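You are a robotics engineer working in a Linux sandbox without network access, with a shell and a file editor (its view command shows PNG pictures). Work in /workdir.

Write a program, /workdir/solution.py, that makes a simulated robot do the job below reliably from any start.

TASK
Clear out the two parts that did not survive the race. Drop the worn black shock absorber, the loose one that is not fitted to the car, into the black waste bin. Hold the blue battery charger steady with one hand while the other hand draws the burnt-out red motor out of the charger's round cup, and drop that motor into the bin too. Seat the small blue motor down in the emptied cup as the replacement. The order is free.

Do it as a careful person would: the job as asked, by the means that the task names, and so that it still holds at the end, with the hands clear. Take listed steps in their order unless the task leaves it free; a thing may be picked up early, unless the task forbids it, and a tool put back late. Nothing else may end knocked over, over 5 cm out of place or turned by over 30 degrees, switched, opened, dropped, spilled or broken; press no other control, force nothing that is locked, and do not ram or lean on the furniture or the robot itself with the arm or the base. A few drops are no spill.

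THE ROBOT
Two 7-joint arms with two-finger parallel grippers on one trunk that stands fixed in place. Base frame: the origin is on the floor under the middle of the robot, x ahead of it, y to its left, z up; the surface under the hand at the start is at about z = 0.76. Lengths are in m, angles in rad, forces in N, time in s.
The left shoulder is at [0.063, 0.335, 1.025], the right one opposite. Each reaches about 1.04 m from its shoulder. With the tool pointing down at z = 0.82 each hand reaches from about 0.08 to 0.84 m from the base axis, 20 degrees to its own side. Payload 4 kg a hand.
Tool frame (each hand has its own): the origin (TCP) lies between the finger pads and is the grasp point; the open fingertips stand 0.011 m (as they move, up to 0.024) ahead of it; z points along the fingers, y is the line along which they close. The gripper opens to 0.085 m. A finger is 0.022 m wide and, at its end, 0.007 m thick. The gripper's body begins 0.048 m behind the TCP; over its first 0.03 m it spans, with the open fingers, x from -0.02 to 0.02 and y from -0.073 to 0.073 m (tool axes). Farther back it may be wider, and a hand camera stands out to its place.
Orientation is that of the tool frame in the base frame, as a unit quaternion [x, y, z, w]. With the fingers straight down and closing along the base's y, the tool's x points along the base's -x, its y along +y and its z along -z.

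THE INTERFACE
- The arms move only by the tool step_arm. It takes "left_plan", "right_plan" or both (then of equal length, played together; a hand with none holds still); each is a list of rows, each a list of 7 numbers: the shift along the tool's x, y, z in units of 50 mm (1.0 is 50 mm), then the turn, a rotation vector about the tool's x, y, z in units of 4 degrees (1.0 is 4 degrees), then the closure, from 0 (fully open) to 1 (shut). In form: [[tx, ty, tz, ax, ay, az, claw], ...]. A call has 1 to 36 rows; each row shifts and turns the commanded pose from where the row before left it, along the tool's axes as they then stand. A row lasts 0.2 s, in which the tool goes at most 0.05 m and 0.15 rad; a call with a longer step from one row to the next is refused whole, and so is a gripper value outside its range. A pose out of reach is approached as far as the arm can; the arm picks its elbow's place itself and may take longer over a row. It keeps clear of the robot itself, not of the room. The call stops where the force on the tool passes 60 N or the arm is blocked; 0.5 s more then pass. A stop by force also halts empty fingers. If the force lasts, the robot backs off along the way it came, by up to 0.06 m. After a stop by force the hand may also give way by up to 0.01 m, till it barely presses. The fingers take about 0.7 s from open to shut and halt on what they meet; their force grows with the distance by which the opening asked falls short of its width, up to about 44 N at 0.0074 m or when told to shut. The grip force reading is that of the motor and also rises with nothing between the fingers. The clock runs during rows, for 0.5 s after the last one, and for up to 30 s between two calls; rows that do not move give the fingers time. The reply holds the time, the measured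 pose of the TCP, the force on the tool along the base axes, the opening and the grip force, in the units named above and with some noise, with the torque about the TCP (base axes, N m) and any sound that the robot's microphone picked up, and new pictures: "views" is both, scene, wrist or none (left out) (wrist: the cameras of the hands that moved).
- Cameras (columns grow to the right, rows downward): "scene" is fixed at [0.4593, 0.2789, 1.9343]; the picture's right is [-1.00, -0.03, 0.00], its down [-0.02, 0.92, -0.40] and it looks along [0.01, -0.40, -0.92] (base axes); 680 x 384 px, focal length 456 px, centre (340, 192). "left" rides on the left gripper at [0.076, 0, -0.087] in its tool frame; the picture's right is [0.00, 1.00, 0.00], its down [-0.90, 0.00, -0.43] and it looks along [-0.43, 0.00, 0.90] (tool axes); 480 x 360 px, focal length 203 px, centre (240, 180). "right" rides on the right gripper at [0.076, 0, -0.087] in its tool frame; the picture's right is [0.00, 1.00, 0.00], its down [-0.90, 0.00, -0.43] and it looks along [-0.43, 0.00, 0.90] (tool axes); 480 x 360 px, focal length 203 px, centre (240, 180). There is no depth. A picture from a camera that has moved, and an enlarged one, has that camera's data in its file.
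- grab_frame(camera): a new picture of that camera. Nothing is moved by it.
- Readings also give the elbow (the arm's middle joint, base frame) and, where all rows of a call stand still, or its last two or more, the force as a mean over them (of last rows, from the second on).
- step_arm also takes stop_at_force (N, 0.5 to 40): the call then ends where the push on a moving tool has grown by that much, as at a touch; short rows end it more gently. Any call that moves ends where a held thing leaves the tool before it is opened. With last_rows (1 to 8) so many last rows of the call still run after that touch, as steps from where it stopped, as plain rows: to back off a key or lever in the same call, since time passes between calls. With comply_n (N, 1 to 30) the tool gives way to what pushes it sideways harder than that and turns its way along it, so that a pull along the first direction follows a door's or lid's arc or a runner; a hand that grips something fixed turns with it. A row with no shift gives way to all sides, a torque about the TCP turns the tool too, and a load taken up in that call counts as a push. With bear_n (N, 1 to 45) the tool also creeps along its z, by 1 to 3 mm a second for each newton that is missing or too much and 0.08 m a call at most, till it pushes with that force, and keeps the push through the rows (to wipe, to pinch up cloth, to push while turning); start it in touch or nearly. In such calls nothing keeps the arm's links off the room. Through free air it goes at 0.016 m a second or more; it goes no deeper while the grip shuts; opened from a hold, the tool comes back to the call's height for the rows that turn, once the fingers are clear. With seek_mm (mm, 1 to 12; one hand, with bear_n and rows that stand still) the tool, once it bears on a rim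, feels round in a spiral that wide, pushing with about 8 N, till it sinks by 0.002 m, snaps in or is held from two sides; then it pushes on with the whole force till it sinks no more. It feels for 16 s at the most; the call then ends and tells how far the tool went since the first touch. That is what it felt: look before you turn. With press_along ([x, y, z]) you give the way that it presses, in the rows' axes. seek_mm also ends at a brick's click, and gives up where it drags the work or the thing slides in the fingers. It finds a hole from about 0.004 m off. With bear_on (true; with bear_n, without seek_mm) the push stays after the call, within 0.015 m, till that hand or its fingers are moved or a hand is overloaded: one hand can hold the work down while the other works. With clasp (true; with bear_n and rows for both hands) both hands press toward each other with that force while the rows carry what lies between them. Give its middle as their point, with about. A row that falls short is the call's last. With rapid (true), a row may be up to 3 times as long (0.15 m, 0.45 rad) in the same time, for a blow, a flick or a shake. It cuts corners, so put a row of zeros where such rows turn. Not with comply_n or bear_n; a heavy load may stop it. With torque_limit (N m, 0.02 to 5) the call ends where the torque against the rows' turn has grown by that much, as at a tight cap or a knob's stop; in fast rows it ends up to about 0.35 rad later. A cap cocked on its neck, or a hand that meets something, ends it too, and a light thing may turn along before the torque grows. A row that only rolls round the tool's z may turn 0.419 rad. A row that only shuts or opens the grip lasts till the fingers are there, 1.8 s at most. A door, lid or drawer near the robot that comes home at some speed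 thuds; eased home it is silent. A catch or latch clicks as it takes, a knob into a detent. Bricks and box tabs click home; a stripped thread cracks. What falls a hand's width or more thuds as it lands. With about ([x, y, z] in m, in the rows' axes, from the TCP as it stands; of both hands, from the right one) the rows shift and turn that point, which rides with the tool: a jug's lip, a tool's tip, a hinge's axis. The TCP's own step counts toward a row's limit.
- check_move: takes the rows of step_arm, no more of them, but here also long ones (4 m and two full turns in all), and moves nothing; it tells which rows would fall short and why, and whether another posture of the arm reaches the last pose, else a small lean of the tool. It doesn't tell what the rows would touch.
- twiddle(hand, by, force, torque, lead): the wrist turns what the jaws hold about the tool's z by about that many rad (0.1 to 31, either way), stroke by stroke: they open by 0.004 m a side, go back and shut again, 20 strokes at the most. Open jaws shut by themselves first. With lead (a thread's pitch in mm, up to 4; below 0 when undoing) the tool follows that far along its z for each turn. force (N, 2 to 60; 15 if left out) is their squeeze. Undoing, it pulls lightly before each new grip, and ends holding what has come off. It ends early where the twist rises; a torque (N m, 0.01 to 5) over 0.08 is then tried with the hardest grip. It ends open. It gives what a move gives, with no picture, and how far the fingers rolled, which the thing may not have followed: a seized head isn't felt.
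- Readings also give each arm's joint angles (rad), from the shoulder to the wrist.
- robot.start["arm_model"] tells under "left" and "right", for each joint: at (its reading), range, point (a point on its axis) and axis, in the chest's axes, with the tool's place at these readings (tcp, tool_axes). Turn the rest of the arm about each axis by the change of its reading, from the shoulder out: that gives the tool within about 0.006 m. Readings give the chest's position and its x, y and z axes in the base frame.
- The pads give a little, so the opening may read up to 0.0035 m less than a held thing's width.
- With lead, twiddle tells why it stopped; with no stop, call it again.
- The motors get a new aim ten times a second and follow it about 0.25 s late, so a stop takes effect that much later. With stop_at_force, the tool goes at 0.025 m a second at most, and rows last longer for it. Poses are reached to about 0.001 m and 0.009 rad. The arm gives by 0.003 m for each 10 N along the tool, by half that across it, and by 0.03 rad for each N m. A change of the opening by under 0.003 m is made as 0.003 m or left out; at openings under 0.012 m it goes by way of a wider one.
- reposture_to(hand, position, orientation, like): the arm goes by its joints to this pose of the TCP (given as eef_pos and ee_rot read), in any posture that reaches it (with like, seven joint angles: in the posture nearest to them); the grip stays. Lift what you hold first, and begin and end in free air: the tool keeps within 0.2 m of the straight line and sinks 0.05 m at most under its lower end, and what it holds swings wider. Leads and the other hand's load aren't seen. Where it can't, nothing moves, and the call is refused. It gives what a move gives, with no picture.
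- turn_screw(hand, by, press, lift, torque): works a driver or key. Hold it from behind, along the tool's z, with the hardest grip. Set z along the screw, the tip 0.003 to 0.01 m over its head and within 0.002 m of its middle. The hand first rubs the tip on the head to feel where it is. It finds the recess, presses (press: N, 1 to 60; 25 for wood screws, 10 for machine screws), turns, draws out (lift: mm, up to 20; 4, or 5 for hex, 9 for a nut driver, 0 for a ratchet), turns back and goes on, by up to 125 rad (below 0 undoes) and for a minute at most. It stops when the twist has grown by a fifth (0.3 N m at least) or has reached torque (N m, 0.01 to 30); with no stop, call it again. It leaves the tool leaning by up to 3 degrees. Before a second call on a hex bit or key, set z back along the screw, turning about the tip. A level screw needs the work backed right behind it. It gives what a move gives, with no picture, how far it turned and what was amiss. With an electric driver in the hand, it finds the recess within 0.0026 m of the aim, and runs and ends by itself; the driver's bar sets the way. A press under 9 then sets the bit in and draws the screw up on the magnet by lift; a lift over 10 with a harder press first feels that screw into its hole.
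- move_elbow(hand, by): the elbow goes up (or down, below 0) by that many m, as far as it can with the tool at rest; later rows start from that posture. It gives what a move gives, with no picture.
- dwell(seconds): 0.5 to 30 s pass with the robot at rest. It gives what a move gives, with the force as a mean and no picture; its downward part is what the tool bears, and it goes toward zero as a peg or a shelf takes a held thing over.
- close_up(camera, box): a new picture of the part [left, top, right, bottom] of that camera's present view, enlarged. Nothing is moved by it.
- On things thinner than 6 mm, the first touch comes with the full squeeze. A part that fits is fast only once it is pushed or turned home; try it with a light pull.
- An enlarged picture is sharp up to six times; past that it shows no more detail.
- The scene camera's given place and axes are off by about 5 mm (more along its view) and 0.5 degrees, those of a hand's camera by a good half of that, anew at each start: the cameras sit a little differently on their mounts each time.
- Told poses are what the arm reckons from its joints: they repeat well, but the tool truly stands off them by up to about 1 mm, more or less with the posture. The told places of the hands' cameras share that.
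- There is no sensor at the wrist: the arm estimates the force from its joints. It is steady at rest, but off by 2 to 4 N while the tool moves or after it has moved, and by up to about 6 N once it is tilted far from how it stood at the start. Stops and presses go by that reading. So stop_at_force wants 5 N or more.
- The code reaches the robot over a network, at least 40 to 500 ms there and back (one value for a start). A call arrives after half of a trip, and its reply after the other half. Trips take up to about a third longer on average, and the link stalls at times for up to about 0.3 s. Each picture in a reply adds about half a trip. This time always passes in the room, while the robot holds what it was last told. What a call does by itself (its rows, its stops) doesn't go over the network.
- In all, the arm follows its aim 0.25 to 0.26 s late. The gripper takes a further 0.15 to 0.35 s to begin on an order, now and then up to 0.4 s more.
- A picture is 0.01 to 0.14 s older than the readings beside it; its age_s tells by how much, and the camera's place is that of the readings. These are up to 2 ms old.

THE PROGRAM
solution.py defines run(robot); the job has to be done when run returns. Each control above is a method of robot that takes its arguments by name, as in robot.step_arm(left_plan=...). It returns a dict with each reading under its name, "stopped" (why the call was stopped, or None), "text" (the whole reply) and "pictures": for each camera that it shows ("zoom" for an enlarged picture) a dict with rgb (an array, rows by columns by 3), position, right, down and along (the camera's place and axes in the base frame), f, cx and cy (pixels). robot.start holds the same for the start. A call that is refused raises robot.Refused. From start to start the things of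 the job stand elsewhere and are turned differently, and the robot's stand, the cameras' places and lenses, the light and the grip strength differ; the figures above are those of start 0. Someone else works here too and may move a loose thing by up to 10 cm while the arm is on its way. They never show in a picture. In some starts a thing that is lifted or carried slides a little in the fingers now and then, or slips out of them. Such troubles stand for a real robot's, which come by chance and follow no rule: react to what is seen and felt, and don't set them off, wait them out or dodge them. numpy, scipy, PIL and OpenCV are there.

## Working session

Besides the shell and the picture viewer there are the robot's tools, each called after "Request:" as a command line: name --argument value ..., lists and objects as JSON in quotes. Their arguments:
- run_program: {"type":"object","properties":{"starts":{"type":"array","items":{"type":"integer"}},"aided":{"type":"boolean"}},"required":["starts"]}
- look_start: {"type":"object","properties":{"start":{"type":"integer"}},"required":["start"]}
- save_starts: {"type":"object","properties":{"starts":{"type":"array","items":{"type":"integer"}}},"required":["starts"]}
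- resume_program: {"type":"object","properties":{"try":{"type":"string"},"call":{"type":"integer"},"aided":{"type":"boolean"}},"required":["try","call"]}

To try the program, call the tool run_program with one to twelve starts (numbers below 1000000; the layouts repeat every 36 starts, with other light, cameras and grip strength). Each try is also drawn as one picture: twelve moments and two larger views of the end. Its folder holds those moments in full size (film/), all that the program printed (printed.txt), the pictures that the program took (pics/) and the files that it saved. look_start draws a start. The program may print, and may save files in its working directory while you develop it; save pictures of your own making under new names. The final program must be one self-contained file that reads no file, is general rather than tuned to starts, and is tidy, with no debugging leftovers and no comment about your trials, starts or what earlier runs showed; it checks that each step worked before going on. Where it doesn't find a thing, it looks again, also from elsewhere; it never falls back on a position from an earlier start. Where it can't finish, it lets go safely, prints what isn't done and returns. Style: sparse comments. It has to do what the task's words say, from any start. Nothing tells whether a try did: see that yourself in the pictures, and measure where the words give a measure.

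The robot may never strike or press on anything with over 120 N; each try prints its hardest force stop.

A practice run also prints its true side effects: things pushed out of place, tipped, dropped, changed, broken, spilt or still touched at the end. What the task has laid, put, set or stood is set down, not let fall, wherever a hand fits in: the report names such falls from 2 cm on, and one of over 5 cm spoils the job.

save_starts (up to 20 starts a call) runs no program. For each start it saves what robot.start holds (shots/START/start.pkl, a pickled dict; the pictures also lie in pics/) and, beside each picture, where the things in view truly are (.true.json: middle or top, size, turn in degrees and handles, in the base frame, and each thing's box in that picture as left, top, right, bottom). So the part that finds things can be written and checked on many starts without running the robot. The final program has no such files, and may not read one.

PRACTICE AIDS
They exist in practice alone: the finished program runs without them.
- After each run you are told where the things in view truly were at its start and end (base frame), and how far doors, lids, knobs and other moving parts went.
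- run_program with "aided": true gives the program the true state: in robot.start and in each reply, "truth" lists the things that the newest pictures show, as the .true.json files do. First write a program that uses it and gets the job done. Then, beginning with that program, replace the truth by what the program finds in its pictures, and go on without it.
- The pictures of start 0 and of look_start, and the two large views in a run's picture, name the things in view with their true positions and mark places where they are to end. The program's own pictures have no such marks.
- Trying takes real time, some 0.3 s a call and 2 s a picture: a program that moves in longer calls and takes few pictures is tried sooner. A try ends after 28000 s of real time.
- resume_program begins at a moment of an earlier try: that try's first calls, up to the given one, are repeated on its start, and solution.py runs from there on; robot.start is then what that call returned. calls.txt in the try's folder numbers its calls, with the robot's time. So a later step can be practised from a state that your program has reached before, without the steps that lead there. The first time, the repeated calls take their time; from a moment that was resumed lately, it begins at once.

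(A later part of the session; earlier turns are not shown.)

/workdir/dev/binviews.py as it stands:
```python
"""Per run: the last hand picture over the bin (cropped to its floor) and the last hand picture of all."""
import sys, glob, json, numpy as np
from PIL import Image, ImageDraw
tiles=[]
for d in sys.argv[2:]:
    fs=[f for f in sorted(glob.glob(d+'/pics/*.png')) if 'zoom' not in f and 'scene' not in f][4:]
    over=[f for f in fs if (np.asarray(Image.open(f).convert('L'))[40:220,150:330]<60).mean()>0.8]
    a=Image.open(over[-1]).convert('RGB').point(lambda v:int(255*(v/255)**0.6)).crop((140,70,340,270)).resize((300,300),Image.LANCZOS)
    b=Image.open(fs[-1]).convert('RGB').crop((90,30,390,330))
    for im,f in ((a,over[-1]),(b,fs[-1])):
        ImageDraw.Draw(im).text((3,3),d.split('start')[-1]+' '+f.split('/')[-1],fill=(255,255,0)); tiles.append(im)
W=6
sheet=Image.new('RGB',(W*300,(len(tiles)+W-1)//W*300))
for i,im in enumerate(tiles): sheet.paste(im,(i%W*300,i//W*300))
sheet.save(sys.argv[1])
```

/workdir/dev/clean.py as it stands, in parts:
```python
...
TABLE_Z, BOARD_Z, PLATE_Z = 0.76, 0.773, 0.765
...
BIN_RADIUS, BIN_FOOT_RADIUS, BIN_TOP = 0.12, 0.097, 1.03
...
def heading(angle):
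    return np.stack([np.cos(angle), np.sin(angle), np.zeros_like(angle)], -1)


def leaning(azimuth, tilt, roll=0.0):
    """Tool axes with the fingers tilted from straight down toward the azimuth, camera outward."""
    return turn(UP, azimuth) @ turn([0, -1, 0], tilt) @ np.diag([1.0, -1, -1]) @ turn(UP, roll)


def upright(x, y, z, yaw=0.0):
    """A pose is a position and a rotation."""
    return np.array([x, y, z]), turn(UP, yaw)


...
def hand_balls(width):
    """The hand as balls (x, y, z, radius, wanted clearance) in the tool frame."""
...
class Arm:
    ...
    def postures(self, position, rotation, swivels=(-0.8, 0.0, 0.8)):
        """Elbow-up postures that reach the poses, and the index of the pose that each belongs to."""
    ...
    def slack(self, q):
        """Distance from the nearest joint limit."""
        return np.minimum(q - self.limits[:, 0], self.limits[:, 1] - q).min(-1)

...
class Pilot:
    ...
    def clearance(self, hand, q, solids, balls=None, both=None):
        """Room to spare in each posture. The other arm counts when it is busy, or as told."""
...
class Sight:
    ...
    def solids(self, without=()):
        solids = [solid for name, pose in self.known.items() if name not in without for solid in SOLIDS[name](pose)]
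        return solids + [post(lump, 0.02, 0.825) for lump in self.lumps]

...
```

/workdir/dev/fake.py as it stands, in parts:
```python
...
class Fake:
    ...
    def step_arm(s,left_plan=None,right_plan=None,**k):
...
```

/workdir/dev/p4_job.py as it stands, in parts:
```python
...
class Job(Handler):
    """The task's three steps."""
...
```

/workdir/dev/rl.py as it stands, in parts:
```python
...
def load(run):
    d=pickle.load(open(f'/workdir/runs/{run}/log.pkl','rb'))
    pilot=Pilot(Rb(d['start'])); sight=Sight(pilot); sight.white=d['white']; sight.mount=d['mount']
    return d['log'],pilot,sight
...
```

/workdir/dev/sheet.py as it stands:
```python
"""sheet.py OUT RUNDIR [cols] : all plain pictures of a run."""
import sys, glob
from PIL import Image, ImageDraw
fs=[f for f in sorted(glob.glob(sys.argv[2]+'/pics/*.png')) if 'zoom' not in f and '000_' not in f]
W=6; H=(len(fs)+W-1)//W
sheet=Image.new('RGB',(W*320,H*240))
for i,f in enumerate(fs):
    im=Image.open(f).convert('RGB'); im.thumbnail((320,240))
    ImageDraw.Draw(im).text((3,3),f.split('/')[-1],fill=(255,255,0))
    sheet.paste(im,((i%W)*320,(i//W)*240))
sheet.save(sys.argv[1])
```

View /workdir/runs/039_start131/wait.png

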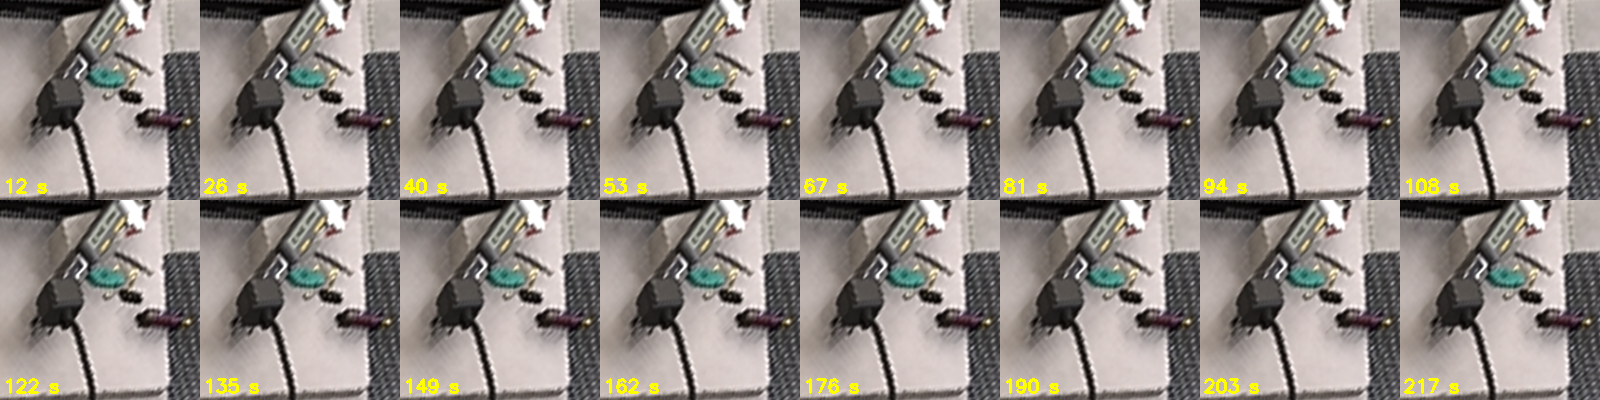

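```bash
cd /workdir; sed -n 67,93p runs/030_start131/calls.txt | tr '\n' ';'; tail -22 runs/030_start131/dbg.txt; cat > dev/watch.py <<'E'
import cv2, numpy as np
def run(robot):
    ims = []
    for k in range(2):
        for cam in ("left", "scene"):
            p = robot.grab_frame(camera=cam)["pictures"][cam]
            ims.append(cv2.resize(np.ascontiguousarray(p["rgb"]), (640, 440)))
        robot.dwell(seconds=5)
    print(robot.start["left_eef_pos"], robot.start["left_width"], robot.start["left_force"])
    cv2.imwrite("wait.png", np.vstack([np.hstack(ims[:2]), np.hstack(ims[2:])])[..., ::-1])
E
cp dev/watch.py solution.py
```

```text
67 116.9 s step_arm;68 118.3 s step_arm;69 128.4 s step_arm;70 130.4 s reposture_to;71 132.0 s step_arm;72 132.2 s grab_frame;73 132.5 s close_up;74 137.9 s step_arm;75 138.1 s grab_frame;76 140.3 s step_arm;77 140.5 s grab_frame;78 142.9 s step_arm;79 145.0 s step_arm;80 147.1 s step_arm;81 151.7 s step_arm;82 151.9 s grab_frame;83 152.1 s close_up;84 152.6 s close_up;85 154.0 s step_arm;86 156.2 s step_arm;87 157.7 s step_arm;88 159.4 s step_arm;89 159.6 s grab_frame;90 159.9 s close_up;91 160.2 s close_up;92 163.1 s reposture_to;93 165.4 s reposture_to;  close_in blue t=118
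   come_to l [0.854 0.107 0.822] az-20 t25 w60 m2.4 t=118
   = blue pic26 [0.858 0.106 0.800] ax[0.00 0.00 1.00] err[1.1 0.4 0.0] true yaw171 tilt0
   lumps 14 [0.872 -0.012 0.795] [0.960 0.196 0.795] cords 75
   come_to l [0.854 0.108 0.822] az-20 t25 w60 m2.5 t=132
  pinch l [0.854 0.108 0.822] az-20 t25 w60 m2.5 t=138
   -> width 0.0352
 hover  t=147
  carry  t=147
   -> [0.558 -0.008 0.911] tilt 25
 lower_into_cup  t=152
  in_hand  t=152
   -> pic30 moved [-1.7 -1.1 3.6] [0.563 -0.009 0.885] ax[0.00 -0.00 1.00] err[0.7 0.7 0.2] true yaw156 tilt0
  = charger pic31 [0.601 0.037 0.800] yaw-107 err[1.3 1.2] true yaw-107 tilt0
  # step_arm 156.2 ["stopped in row 5 (left hand): the force on the tool changed by as much as was asked; the commanded pose now lies on the row's line, as far along as the tool got"]
  -> True base [0.5651 -0.0096 0.8019] F[1.1 1.6 1.8]
 = blue pic31 [0.565 -0.010 0.829] ax[-0.00 -0.00 1.00] err[3.1 0.4 -56.1] true yaw156 tilt0
 = charger pic33 [0.602 0.036 0.800] yaw-107 err[1.5 0.4] true yaw-107 tilt0
 = blue pic34 [0.564 -0.010 0.827] ax[0.00 0.00 1.00] err[1.3 0.4 -2.0] true yaw156 tilt0
park left t=159
park right t=163
end t 165.4 cpu 37
```

Request:
resume_program --try "030_start131" --call 80

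```text
start 131: the program ran to its end; ended at 159 s after 6 calls; force stops 0; side effects: motor is still touched; picture: runs/040_start131/film.png
truly, at the start (base frame, m): shock absorber middle [0.884, -0.128, 0.781], turned -90.0 degrees; waste bin middle [0.369, -0.281, 0.895], turned 20.0 degrees; battery charger middle [0.6, 0.036, 0.79], turned -107.0 degrees; electric motor middle [0.563, -0.01, 0.829], turned -107.0 degrees; electric motor middle [0.857, 0.106, 0.8], turned 171.0 degrees; charger motor cup top [0.563, -0.01, 0.802], turned -107.0 degrees
truly, at the end (base frame, m): shock absorber middle [0.331, -0.321, 0.772], turned -27.0 degrees; waste bin middle [0.369, -0.281, 0.895], turned 20.0 degrees; battery charger middle [0.6, 0.036, 0.79], turned -107.0 degrees; electric motor middle [0.399, -0.32, 0.782], turned -122.0 degrees; electric motor middle [0.857, 0.107, 0.86], turned 171.0 degrees; motor shaft middle [0.857, 0.107, 0.867], turned to 0.0 degrees (shut 0.0, open 360.0); charger plug middle [0.879, 0.005, 0.794], turned -86.0 degrees; plastic pit board middle [0.94, 0.027, 0.767], turned -90.0 degrees; battery charger cord middle [0.75, -0.031, 0.796]; hex driver middle [1.037, 0.039, 0.849], turned -95.0 degrees; upper bearings drawer middle [0.98, 0.269, 0.862], slid to 0.0 (shut 0.0, open 0.125); small sealed box middle [0.969, -0.039, 0.786], turned -90.0 degrees; hex driver middle [1.035, 0.019, 0.849], turned -95.0 degrees; lower washers drawer middle [0.98, 0.269, 0.935], slid to 0.0 (shut 0.0, open 0.125); digital caliper middle [0.881, -0.063, 0.78], turned -156.0 degrees; wheel hex spacer middle [0.918, -0.071, 0.776], turned -89.0 degrees
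truly, parts that move: rear right car wheel turns from 0 (shut) to 360 (open) degrees: -0 at the start, -0 to -0 on the way, -0 at the end; motor shaft turns from 0 (shut) to 360 (open) degrees: -0 at the start, -0 to -0 on the way, 0 at the end; upper bearings drawer slides from 0 (shut) to 125 (open) mm: 0 at the start, 0 to 0 on the way, 0 at the end; lower washers drawer slides from 0 (shut) to 125 (open) mm: 0 at the start, 0 to 0 on the way, 0 at the end; lower bearings drawer slides from 0 (shut) to 125 (open) mm: 0 at the start, 0 to 0 on the way, 0 at the end
[0.8538, 0.1081, 0.8819] 0.0352 [2.0, -0.2, -1.9]
```

```bash
cd /workdir; cp dev/final_036.py solution.py; ls -d runs/040*
```

```text
runs/040_start131
```

```bash
cd /workdir; cat > solution.py <<'E'
import cv2, numpy as np
from scipy.spatial.transform import Rotation
def run(robot):
    ims = []
    def shot(tag):
        p = robot.grab_frame(camera="left")["pictures"]["left"]
        im = np.ascontiguousarray(p["rgb"]).copy()
        cv2.putText(im, tag, (3, 20), 0, 0.6, (255, 255, 0), 2)
        ims.append(im)
    def step(row, tag):
        r = robot.step_arm(left_plan=row, views="none"); print(tag, r["t"], r["left_eef_pos"], r["left_force"], r["left_width"]); shot(tag)
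    R = Rotation.from_quat(robot.start["left_ee_rot"]).as_matrix()
    claw = 1 - 0.06 / 0.085
    shot("4 cm off")
    robot.dwell(seconds=10); shot("+10 s")
    step([[0, 0, 0.1, 0, 0, 0, claw]] * 4, "2 cm off")
    robot.dwell(seconds=10); shot("+10 s")
    step([[0, 0, 0.1, 0, 0, 0, claw]] * 4, "at grip")
    robot.dwell(seconds=10); shot("+10 s")
    step([[0] * 6 + [1]], "shut")
    robot.dwell(seconds=3); shot("+3 s")
    robot.dwell(seconds=10); shot("+13 s")
    up = list(R.T @ [0, 0, 0.004] / 0.05)
    step([up + [0, 0, 0, 1]], "up 4")
    step([up + [0, 0, 0, 1]] * 4, "up 20")
    robot.dwell(seconds=10); shot("+10 s")
    cv2.imwrite("exp.png", np.vstack([np.hstack(ims[i:i + 4]) for i in range(0, 12, 4)])[..., ::-1])
E
```

```text
(no output)
```

Request:
resume_program --try "030_start131" --call 77

```text
start 131: the program ran to its end; ended at 208 s after 23 calls; force stops 0; side effects: motor is still touched; picture: runs/041_start131/film.png
truly, at the start (base frame, m): shock absorber middle [0.884, -0.128, 0.781], turned -90.0 degrees; waste bin middle [0.369, -0.281, 0.895], turned 20.0 degrees; battery charger middle [0.6, 0.036, 0.79], turned -107.0 degrees; electric motor middle [0.563, -0.01, 0.829], turned -107.0 degrees; electric motor middle [0.857, 0.106, 0.8], turned 171.0 degrees; charger motor cup top [0.563, -0.01, 0.802], turned -107.0 degrees
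truly, at the end (base frame, m): shock absorber middle [0.339, -0.292, 0.772], turned -54.0 degrees; waste bin middle [0.369, -0.281, 0.895], turned 20.0 degrees; battery charger middle [0.6, 0.036, 0.79], turned -107.0 degrees; electric motor middle [0.404, -0.312, 0.782], turned -122.0 degrees; electric motor middle [0.858, 0.107, 0.819], turned 171.0 degrees; charger motor cup top [0.563, -0.01, 0.802], turned -107.0 degrees; motor shaft middle [0.858, 0.107, 0.826], turned to 0.0 degrees (shut 0.0, open 360.0); charger plug middle [0.879, 0.005, 0.794], turned -86.0 degrees; plastic pit board middle [0.94, 0.027, 0.767], turned -90.0 degrees; battery charger cord middle [0.75, -0.031, 0.796]; small sealed box middle [0.969, -0.039, 0.786], turned -90.0 degrees; hex driver middle [1.037, 0.039, 0.849], turned -95.0 degrees; digital caliper middle [0.88, -0.063, 0.78], turned -152.0 degrees; wheel hex spacer middle [0.918, -0.071, 0.776], turned -90.0 degrees; upper bearings drawer middle [0.98, 0.269, 0.862], slid to 0.0 (shut 0.0, open 0.125); key ring middle [0.938, -0.074, 0.777], turned -90.0 degrees
truly, parts that move: rear right car wheel turns from 0 (shut) to 360 (open) degrees: -0 at the start, -0 to -0 on the way, -0 at the end; motor shaft turns from 0 (shut) to 360 (open) degrees: -0 at the start, -0 to -0 on the way, 0 at the end; upper bearings drawer slides from 0 (shut) to 125 (open) mm: 0 at the start, 0 to 0 on the way, 0 at the end; lower washers drawer slides from 0 (shut) to 125 (open) mm: 0 at the start, 0 to 0 on the way, 0 at the end; lower bearings drawer slides from 0 (shut) to 125 (open) mm: 0 at the start, 0 to 0 on the way, 0 at the end
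2 cm off 153.2 [0.846, 0.1106, 0.8391] [-0.2, -0.2, 0.5] 0.06
at grip 165.9 [0.854, 0.1076, 0.8216] [1.0, 0.6, 0.9] 0.06
shut 178.9 [0.854, 0.1075, 0.8221] [0.7, 1.1, 1.0] 0.0352
up 4 194.9 [0.8539, 0.1075, 0.8243] [1.7, 1.7, -2.7] 0.0352
up 20 196.7 [0.8543, 0.1077, 0.8418] [0.9, 0.4, -3.4] 0.0352
```

```bash
cd /workdir; cp dev/final_036.py solution.py; ls -d runs/041*
```

```text
runs/041_start131
```

View /workdir/runs/041_start131/exp.png

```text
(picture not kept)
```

```bash
cd /workdir; cat > dev/exp_grip.py <<'E'
import cv2, numpy as np
from scipy.spatial.transform import Rotation
def run(robot):
    ims = []
    def shot(tag):
        p = robot.grab_frame(camera="left")["pictures"]["left"]
        im = np.ascontiguousarray(p["rgb"])[:300, 180:].copy()
        cv2.putText(im, tag, (3, 20), 0, 0.6, (255, 255, 0), 2)
        ims.append(im)
    R = Rotation.from_quat(robot.start["left_ee_rot"]).as_matrix()
    def step(rows, tag):
        plan = [list(R.T @ [0, 0, z / 1000] / 0.05) + [0, 0, 0, 1 - w / 85] for z, w in rows]
        r = robot.step_arm(left_plan=plan, views="none"); print(tag, r["t"], r["left_eef_pos"], r["left_force"], r["left_width"], r["left_finger_force"]); shot(tag)
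    STEPS
    ims += [0 * ims[0]] * (-len(ims) % 6)
    cv2.imwrite("exp.png", np.vstack([np.hstack(ims[i:i + 6]) for i in range(0, len(ims), 6)])[..., ::-1])
E
python - <<'E'
s=open('/workdir/dev/exp_grip.py').read()
steps='''step([(0, 44)], "44")
    step([(0, 40.5)], "40.5")
    step([(0, 37.3)], "37.3")
    step([(0.4, 34), (0.4, 34), (0.4, 34), (0.4, 34)], "34 rising")
    step([(0.5, 34)] * 6, "up 3")
    step([(0, 0)], "shut")'''
open('/workdir/solution.py','w').write(s.replace('STEPS',steps))
E
```

```text
(no output)
```

Request:
resume_program --try "030_start131" --call 78

```text
start 131: the program ran to its end; ended at 153 s after 12 calls; force stops 0; side effects: motor is still touched; picture: runs/042_start131/film.png
truly, at the start (base frame, m): shock absorber middle [0.884, -0.128, 0.781], turned -90.0 degrees; waste bin middle [0.369, -0.281, 0.895], turned 20.0 degrees; battery charger middle [0.6, 0.036, 0.79], turned -107.0 degrees; electric motor middle [0.563, -0.01, 0.829], turned -107.0 degrees; electric motor middle [0.857, 0.106, 0.8], turned 171.0 degrees; charger motor cup top [0.563, -0.01, 0.802], turned -107.0 degrees
truly, at the end (base frame, m): shock absorber middle [0.339, -0.292, 0.772], turned -54.0 degrees; waste bin middle [0.369, -0.281, 0.895], turned 20.0 degrees; battery charger middle [0.6, 0.036, 0.79], turned -107.0 degrees; electric motor middle [0.404, -0.312, 0.782], turned -122.0 degrees; electric motor middle [0.857, 0.107, 0.804], turned 171.0 degrees; charger motor cup top [0.563, -0.01, 0.802], turned -107.0 degrees; motor shaft middle [0.857, 0.107, 0.811], turned to 0.0 degrees (shut 0.0, open 360.0); charger plug middle [0.879, 0.005, 0.794], turned -86.0 degrees; plastic pit board middle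 [0.94, 0.027, 0.767], turned -90.0 degrees; battery charger cord middle [0.75, -0.031, 0.796]; small sealed box middle [0.969, -0.039, 0.786], turned -90.0 degrees; hex driver middle [1.037, 0.039, 0.849], turned -95.0 degrees; wheel hex spacer middle [0.916, -0.071, 0.776], turned -91.0 degrees; digital caliper middle [0.883, -0.066, 0.78], turned -147.0 degrees; key ring middle [0.938, -0.074, 0.777], turned -90.0 degrees; upper bearings drawer middle [0.98, 0.269, 0.862], slid to 0.0 (shut 0.0, open 0.125)
truly, parts that move: upper bearings drawer slides from 0 (shut) to 125 (open) mm: 0 at the start, 0 to 0 on the way, 0 at the end; lower bearings drawer slides from 0 (shut) to 125 (open) mm: 0 at the start, 0 to 0 on the way, 0 at the end; lower washers drawer slides from 0 (shut) to 125 (open) mm: 0 at the start, 0 to 0 on the way, 0 at the end; motor shaft turns from 0 (shut) to 360 (open) degrees: -0 at the start, -0 to -0 on the way, 0 at the end
44 144.1 [0.8542, 0.1077, 0.8215] [0.2, 1.0, 0.8] 0.0441 0.0
40.5 145.8 [0.8542, 0.1077, 0.8215] [0.2, 1.0, 0.8] 0.0409 0.0
37.3 147.4 [0.8542, 0.1077, 0.8215] [0.2, 1.3, 0.9] 0.038 0.0
34 rising 149.2 [0.8539, 0.1077, 0.8229] [1.5, 0.1, -1.4] 0.0352 3.3
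up 3 151.3 [0.8543, 0.1077, 0.8261] [1.9, 0.5, -1.6] 0.0352 3.9
shut 152.8 [0.8543, 0.1077, 0.8259] [1.7, 1.3, 0.0] 0.0352 32.8
```

```bash
cd /workdir; cp dev/final_036.py solution.py; ls -d runs/042*
```

```text
runs/042_start131
```

View /workdir/runs/042_start131/exp.png

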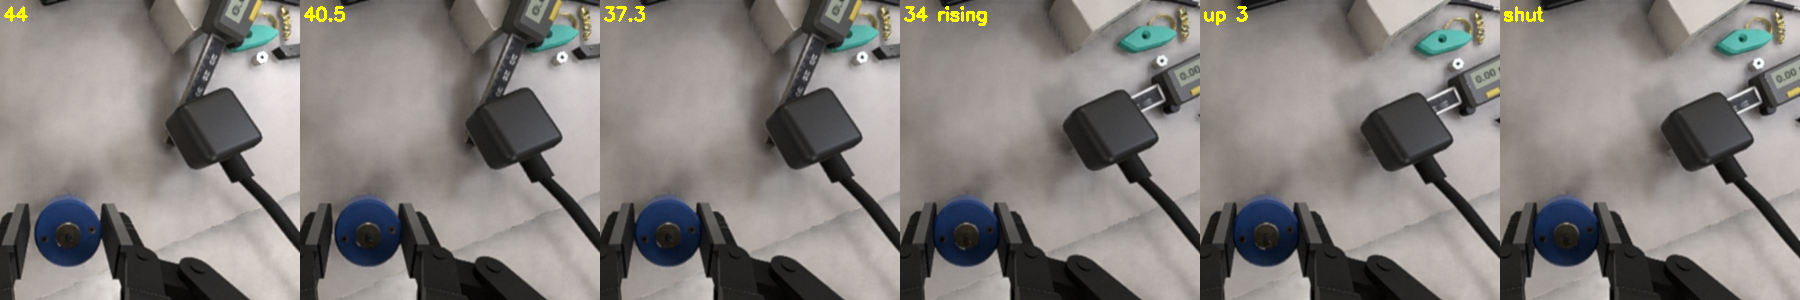

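```bash
cd /workdir/runs; cmp ../solution.py 037_start195200/solution.py && echo restored; python /workdir/dev/sheet.py /workdir/v/s195200.png 037_start195200; cat 037_start195200/calls.txt | tr '\n' ';' | sed 's/ s / /g; s/step_arm/S/g; s/grab_frame/G/g; s/reposture_to/R/g; s/close_up/Z/g'
```

```text
restored
1 0.1 G;2 0.4 G;3 1.1 G;4 8.0 S;5 10.6 R;6 10.7 G;7 11.2 Z;8 16.0 S;9 25.9 R;10 26.7 S;11 26.9 G;12 27.2 Z;13 29.6 S;14 29.8 G;15 32.0 S;16 32.1 G;17 34.5 S;18 36.0 S;19 37.5 S;20 39.3 S;21 45.0 R;22 47.4 R;23 48.2 S;24 48.4 G;25 48.7 Z;26 50.7 S;27 50.8 G;28 53.0 S;29 53.2 G;30 55.5 S;31 57.3 S;32 59.4 S;33 65.2 S;34 66.6 S;35 68.3 S;36 68.5 G;37 76.8 S;38 77.0 G;39 78.8 S;40 80.1 S;41 81.1 S;42 82.0 S;43 82.1 G;44 83.9 S;45 85.5 S;46 88.6 R;47 88.7 G;48 89.3 Z;49 101.4 S;50 105.0 R;51 107.2 R;52 109.7 R;53 110.5 S;54 110.7 G;55 111.0 Z;56 116.5 S;57 116.7 G;58 118.8 S;59 119.0 G;60 121.4 S;61 123.1 S;62 125.1 S;63 125.3 G;64 133.1 S;65 133.2 G;66 134.9 S;67 136.6 S;68 137.6 S;69 138.8 S;70 139.0 G;71 140.6 S;72 145.9 S;73 148.6 R;74 152.0 R;75 152.9 S;76 153.0 G;77 153.3 Z;78 156.9 S;79 157.0 G;80 159.2 S;81 159.4 G;82 161.7 S;83 163.9 S;84 165.6 S;85 167.1 S;86 169.7 dwell;87 169.9 G;88 171.8 R;89 174.2 R;90 174.3 G;91 174.8 Z;92 180.2 S;93 183.0 R;94 185.3 R;95 188.3 R;96 190.3 R;97 191.2 S;98 191.4 G;99 191.6 Z;100 194.2 S;101 194.4 G;102 196.5 S;103 196.7 G;104 199.1 S;105 200.5 S;106 202.6 S;107 208.4 S;108 208.6 G;109 208.8 Z;110 209.3 Z;111 210.5 S;112 213.6 S;113 215.1 S;114 216.7 S;115 216.9 G;116 217.2 Z;117 217.5 Z;118 221.5 R;
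```

View /workdir/v/s195200.png

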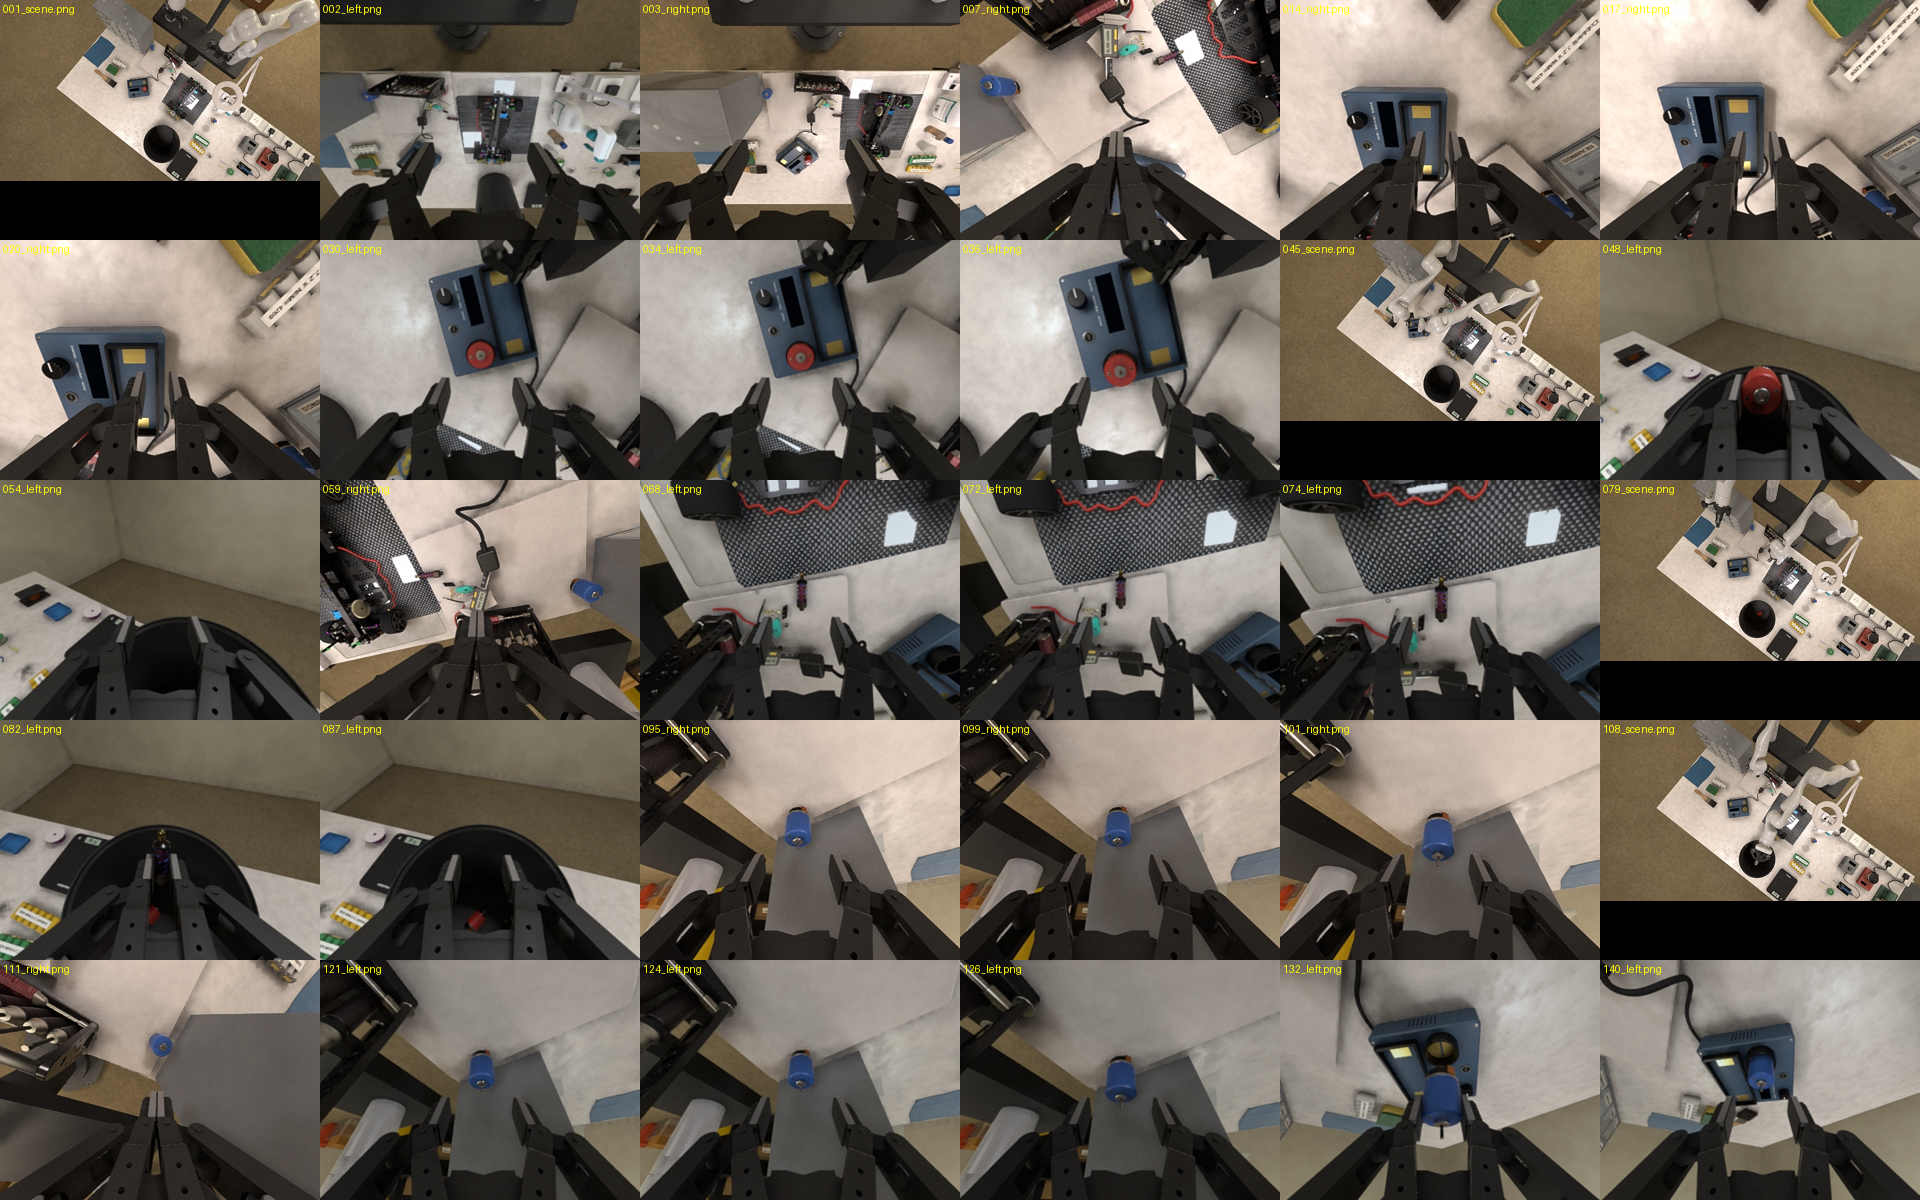

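```bash
cd /workdir/runs; python - <<'E'
import glob,pickle,json,numpy as np,re,os
for d in sorted(glob.glob('0*_start*')):
    s=int(d.split('start')[1])
    if s%36 in (8,17) and os.path.exists(d+'/log.pkl'):
        try: L=pickle.load(open(d+'/log.pkl','rb'))['log']
        except Exception as e: print(d,e); continue
        seq=[]
        for l in L:
            for t in l.get('truth') or []:
                if t['name']=='waste bin':
                    c=tuple(np.round(t['centre'][:2],3).tolist())
                    if not seq or seq[-1][1]!=c: seq.append((round(l['state']['t']),c))
        dbg=open(d+'/dbg.txt').read()
        print(d,s%36,seq,re.findall(r'throw_away.*?-> (\[[^\]]*\] tilt \d+).*?lower_into_bin\s+t=(\d+)\n\s+-> (\[[^\]]*\])',dbg,re.S))
for f in ('037_start195200/pics/048_left.json','037_start195200/pics/082_left.json'):
    c=json.load(open(f)); z=0.9*np.array(c['along'])+0.43*np.array(c['down']); print(c['position'],z.round(2),np.degrees(np.arccos(-z[2]/np.linalg.norm(z))))
E
ls 037_start195200/film; ls 037_start217997/film
```

```text
008_start8 list indices must be integers or slices, not str
016_start8 8 [(0, (0.947, 0.228)), (131, (0.935, 0.218))] [('[0.933 0.222 1.100] tilt 60', '47', '[0.957 0.230 1.070]'), ('[0.967 0.240 1.100] tilt 75', '108', '[0.951 0.250 1.090]')]
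017_start17 17 [(0, (0.957, 0.159))] [('[0.955 0.160 1.100] tilt 60', '93', '[1.012 0.171 1.090]'), ('[0.945 0.160 1.100] tilt 60', '182', '[0.975 0.160 1.070]')]
018_start53 17 [(0, (0.957, 0.159)), (67, (0.958, 0.159)), (136, (0.956, 0.159))] [('[0.965 0.160 1.100] tilt 60', '49', '[0.965 0.160 1.070]'), ('[0.965 0.160 1.100] tilt 60', '111', '[0.965 0.160 1.070]')]
029_start116 8 [(0, (0.947, 0.228)), (119, (0.925, 0.219))] [('[0.907 0.215 1.100] tilt 75', '49', '[0.925 0.207 1.090]'), ('[0.945 0.227 1.100] tilt 75', '112', '[0.949 0.229 1.090]')]
029_start125 17 [(0, (0.957, 0.159)), (92, (0.959, 0.157))] [('[0.960 0.155 1.100] tilt 60', '68', '[0.957 0.159 1.070]'), ('[0.957 0.159 1.100] tilt 60', '164', '[0.960 0.157 1.070]')]
034_start152 8 [(0, (0.947, 0.228)), (83, (0.931, 0.213))] [('[0.955 0.240 1.100] tilt 75', '72', '[0.948 0.229 1.090]'), ('[0.948 0.229 1.100] tilt 75', '157', '[0.931 0.214 1.090]')]
034_start161 17 [(0, (0.957, 0.159))] [('[0.965 0.170 1.100] tilt 60', '68', '[0.958 0.161 1.070]'), ('[0.958 0.161 1.100] tilt 60', '127', '[0.958 0.160 1.070]')]
[0.8944, 0.1985, 1.1968] [ 0.35  0.2  -0.91] 23.72916921621169
[0.9033, 0.1751, 1.2097] [ 0.15  0.04 -0.99] 8.99372998148273
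00_0s.png
01_16s.png
02_32s.png
03_51s.png
04_68s.png
05_89s.png
06_107s.png
07_125s.png
08_149s.png
09_170s.png
10_190s.png
11_222s.png
00_0s.png
01_12s.png
02_26s.png
03_44s.png
04_61s.png
05_72s.png
06_87s.png
07_104s.png
08_118s.png
09_143s.png
10_159s.png
11_182s.png
```

View /workdir/runs/037_start195200/film.png

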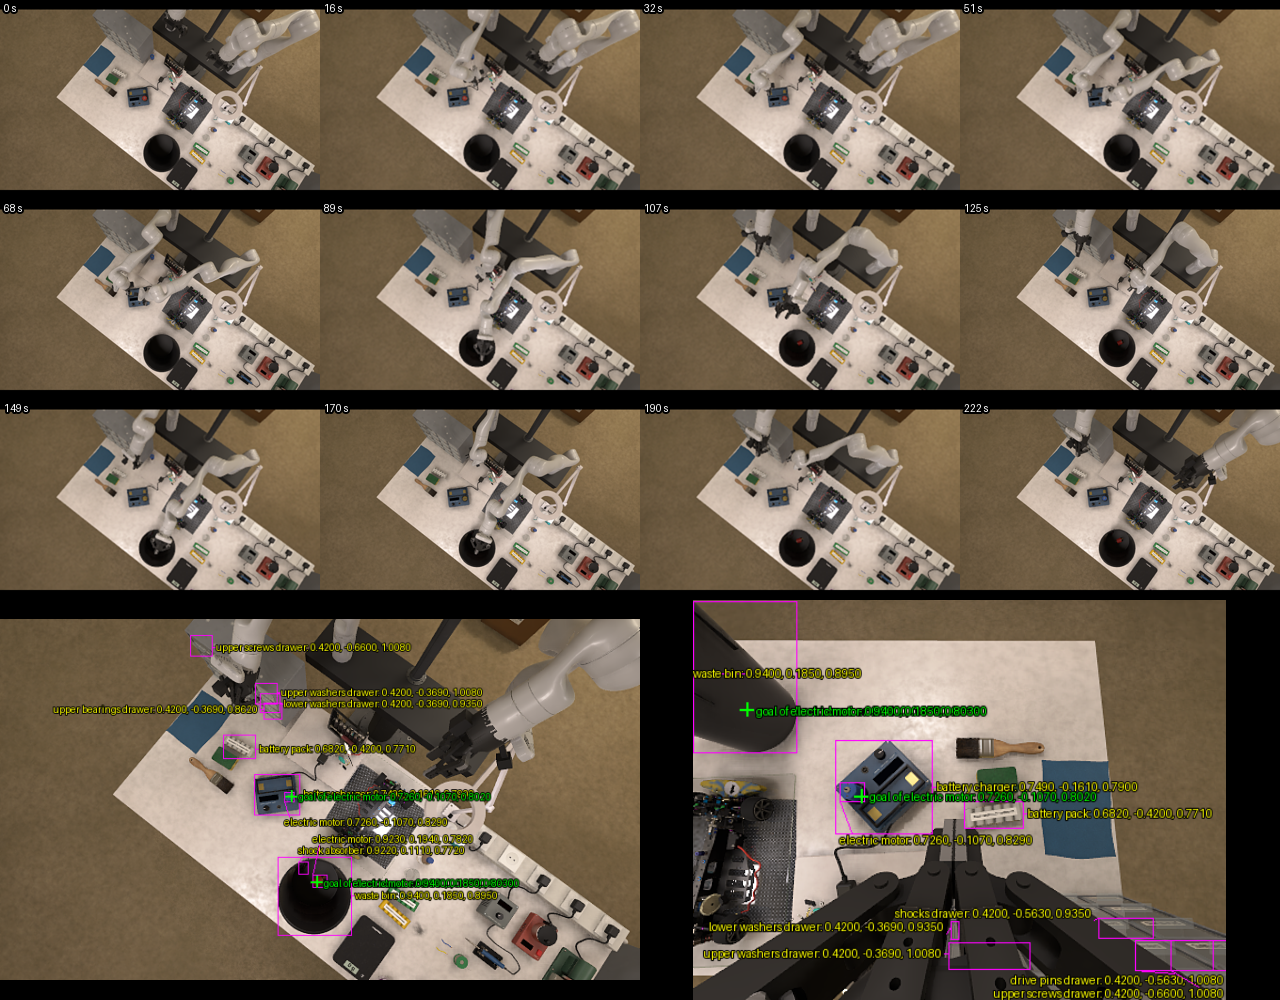

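```bash
cd /workdir; ls shots | head -50 | tr '\n' ' '; head -32 runs/034_start152/dbg.txt; grep -n "pinch\|tilt" runs/034_start161/dbg.txt | head; cat > /tmp/far.py <<'E'
import sys,pickle,re,numpy as np
sys.path.insert(0,'/workdir')
from solution import *
class Fake:
    Refused=RuntimeError
for s,run in ((8,'034_start152'),(17,'034_start161')):
    rb=Fake(); rb.start=pickle.load(open(f'/workdir/shots/{s}/start.pkl','rb'))
    job=Job(rb); line=open(f'/workdir/runs/{run}/dbg.txt').read().split('\n')[1]
    m=re.match(r' -> bench \[(\S+) (\S+) \S+\] (\S+) \[(\S+) (\S+)',line); v=list(map(float,m.groups()))
    job.sight.known['bench']=upright(v[0],v[1],TABLE_Z,np.radians(v[2]))
    job.sight.known['bin']=upright(*{8:(0.947,0.228),17:(0.957,0.159)}[s],TABLE_Z)
    pilot=job.pilot; arm=pilot.arms['left']; solids=job.sight.solids()
    print('layout',s,line[:60])
    for dz in (0.07,0.05):
      for inward in (0,0.025,0.05):
        out=[]
        for t in range(30,91,5):
            az=np.radians(np.arange(-180,180,5)); R=leaning(az,np.radians(t)+0*az,0*az); R=np.vstack([R,leaning(az,np.radians(t)+0*az,np.pi+0*az)]); az=np.r_[az,az]
            P=np.r_[job.sight.known['bin'][0][:2],BIN_TOP+dz]-heading(az)*inward
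            q,i=arm.postures(P,R,(-1.0,-0.5,0.0,0.5,1.0))
            if not len(q): out.append(f'{t}:-'); continue
            room=pilot.clearance('left',q,solids,hand_balls(0.036),both=False); sl=arm.slack(q)
            out.append(f'{t}:{(sl>0.12).sum()}/{((sl>0.12)&(room>0)).sum()}')
        print(dz,inward,' '.join(out))
E
python /tmp/far.py
```

```text
0 1 10 11 12 13 14 15 16 17 18 19 2 20 21 22 23 24 25 26 27 28 29 3 30 31 32 33 34 35 36 37 38 39 4 5 6 7 8 9 orient  t=0
 lumps 4 [0.520 -0.100 0.795] [0.528 -0.096 0.795] cords 0
 lumps 7 [0.500 -0.104 0.795] [0.528 -0.092 0.795] cords 0
 -> bench [0.464 -0.128 0.760] -179 [0.955 0.240 0.760] yaw0 err[8.0 12.0] true yaw-104 tilt0 [0.757 -0.159 0.800] yaw137 err[8.0 2.0] true yaw135 tilt0
search blue t=0
 look_down_on [0.513 -0.077 0.793] t=0
  -> right
 = blue pic5 [0.410 -0.275 0.800] ax[0.00 0.00 1.00] err[1.5 0.3 0.0] true yaw28 tilt0
 lumps 5 [0.508 -0.104 0.795] [0.528 -0.096 0.795] cords 48
= red pic5 [0.732 -0.105 0.829] ax[0.00 0.00 1.00] err[5.7 1.5 0.0] true yaw135 tilt0
discard red t=10
 draw_red  t=10
  close_in charger t=10
   come_to r [0.750 -0.243 0.826] az0 t0 w22 m3.0 t=10
   = charger pic7 [0.748 -0.160 0.800] yaw135 err[-1.1 1.0] true yaw135 tilt0
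   come_to r [0.738 -0.244 0.826] az0 t0 w22 m3.4 t=26
  pinch r [0.738 -0.244 0.826] az0 t0 w22 m3.4 t=29
   -> width 0.0041
  close_in red t=37
   come_to l [0.723 -0.103 0.851] az-60 t20 w60 m1.3 t=37
   = red pic11 [0.726 -0.107 0.827] ax[0.00 0.00 1.00] err[0.2 0.1 -2.0] true yaw135 tilt0
   come_to l [0.724 -0.104 0.849] az-60 t20 w60 m1.6 t=47
  pinch l [0.724 -0.104 0.849] az-60 t20 w60 m1.6 t=49
   -> width 0.0356
 throw_away  t=64
  carry  t=64
   -> [0.955 0.240 1.100] tilt 75
  = bin pic15 [0.948 0.229 0.760] yaw0 err[1.0 1.0] true yaw-104 tilt0
  lower_into_bin  t=72
   -> [0.948 0.229 1.090]
  # step_arm 75.3 ['heard: thud']
discard shock t=79
5: -> bench [0.460 -0.020 0.760] 180 [0.965 0.170 0.760] yaw0 err[8.0 11.0] true yaw-30 tilt0 [0.705 -0.078 0.800] yaw89 err[5.0 2.0] true yaw90 tilt0
13: = blue pic6 [0.369 -0.179 0.800] ax[0.00 0.00 1.00] err[-0.4 -0.6 0.0] true yaw-167 tilt0
14: = shock pic6 [0.517 0.138 0.768] ax[0.16 0.99 0.00] err[1.1 9.6 -13.0] true yaw90 tilt0
16:= red pic6 [0.728 -0.024 0.829] ax[0.00 0.00 1.00] err[6.4 1.4 0.0] true yaw90 tilt0
22:   = charger pic8 [0.703 -0.079 0.800] yaw90 err[2.5 0.9] true yaw90 tilt0
24:  pinch r [0.663 -0.153 0.827] az-0 t5v w22 m5.0 t=29
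28:   = red pic12 [0.722 -0.025 0.827] ax[0.00 0.00 1.00] err[0.2 0.0 -2.0] true yaw90 tilt0
30:  pinch l [0.722 -0.022 0.849] az-80 t20 w60 m1.6 t=46
34:   -> [0.965 0.170 1.100] tilt 60
35:  = bin pic16 [0.958 0.161 0.760] yaw0 err[1.0 2.0] true yaw-30 tilt0Traceback (most recent call last):
  File "/tmp/far.py", line 9, in <module>
    m=re.match(r' -> bench \[(\S+) (\S+) \S+\] (\S+) \[(\S+) (\S+)',line); v=list(map(float,m.groups()))
                                                                                            ^^^^^^^^
AttributeError: 'NoneType' object has no attribute 'groups'
```

```bash
cd /workdir; cmp solution.py dev/final_036.py && echo same; cd runs; ls | tail -30; python ../dev/binviews.py /workdir/v/bin037.png 037_start180002 037_start210398 037_start248393
```

```text
same
035_start90015
036_start101611
036_start106546
036_start111481
036_start116416
036_start121351
036_start126286
036_start72001
036_start76936
036_start81871
036_start86806
036_start91741
036_start96676
037_start180002
037_start187601
037_start195200
037_start202799
037_start210398
037_start217997
037_start225596
037_start233195
037_start240794
037_start248393
037_start255992
037_start263591
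038_start131
039_start131
040_start131
041_start131
042_start131
```

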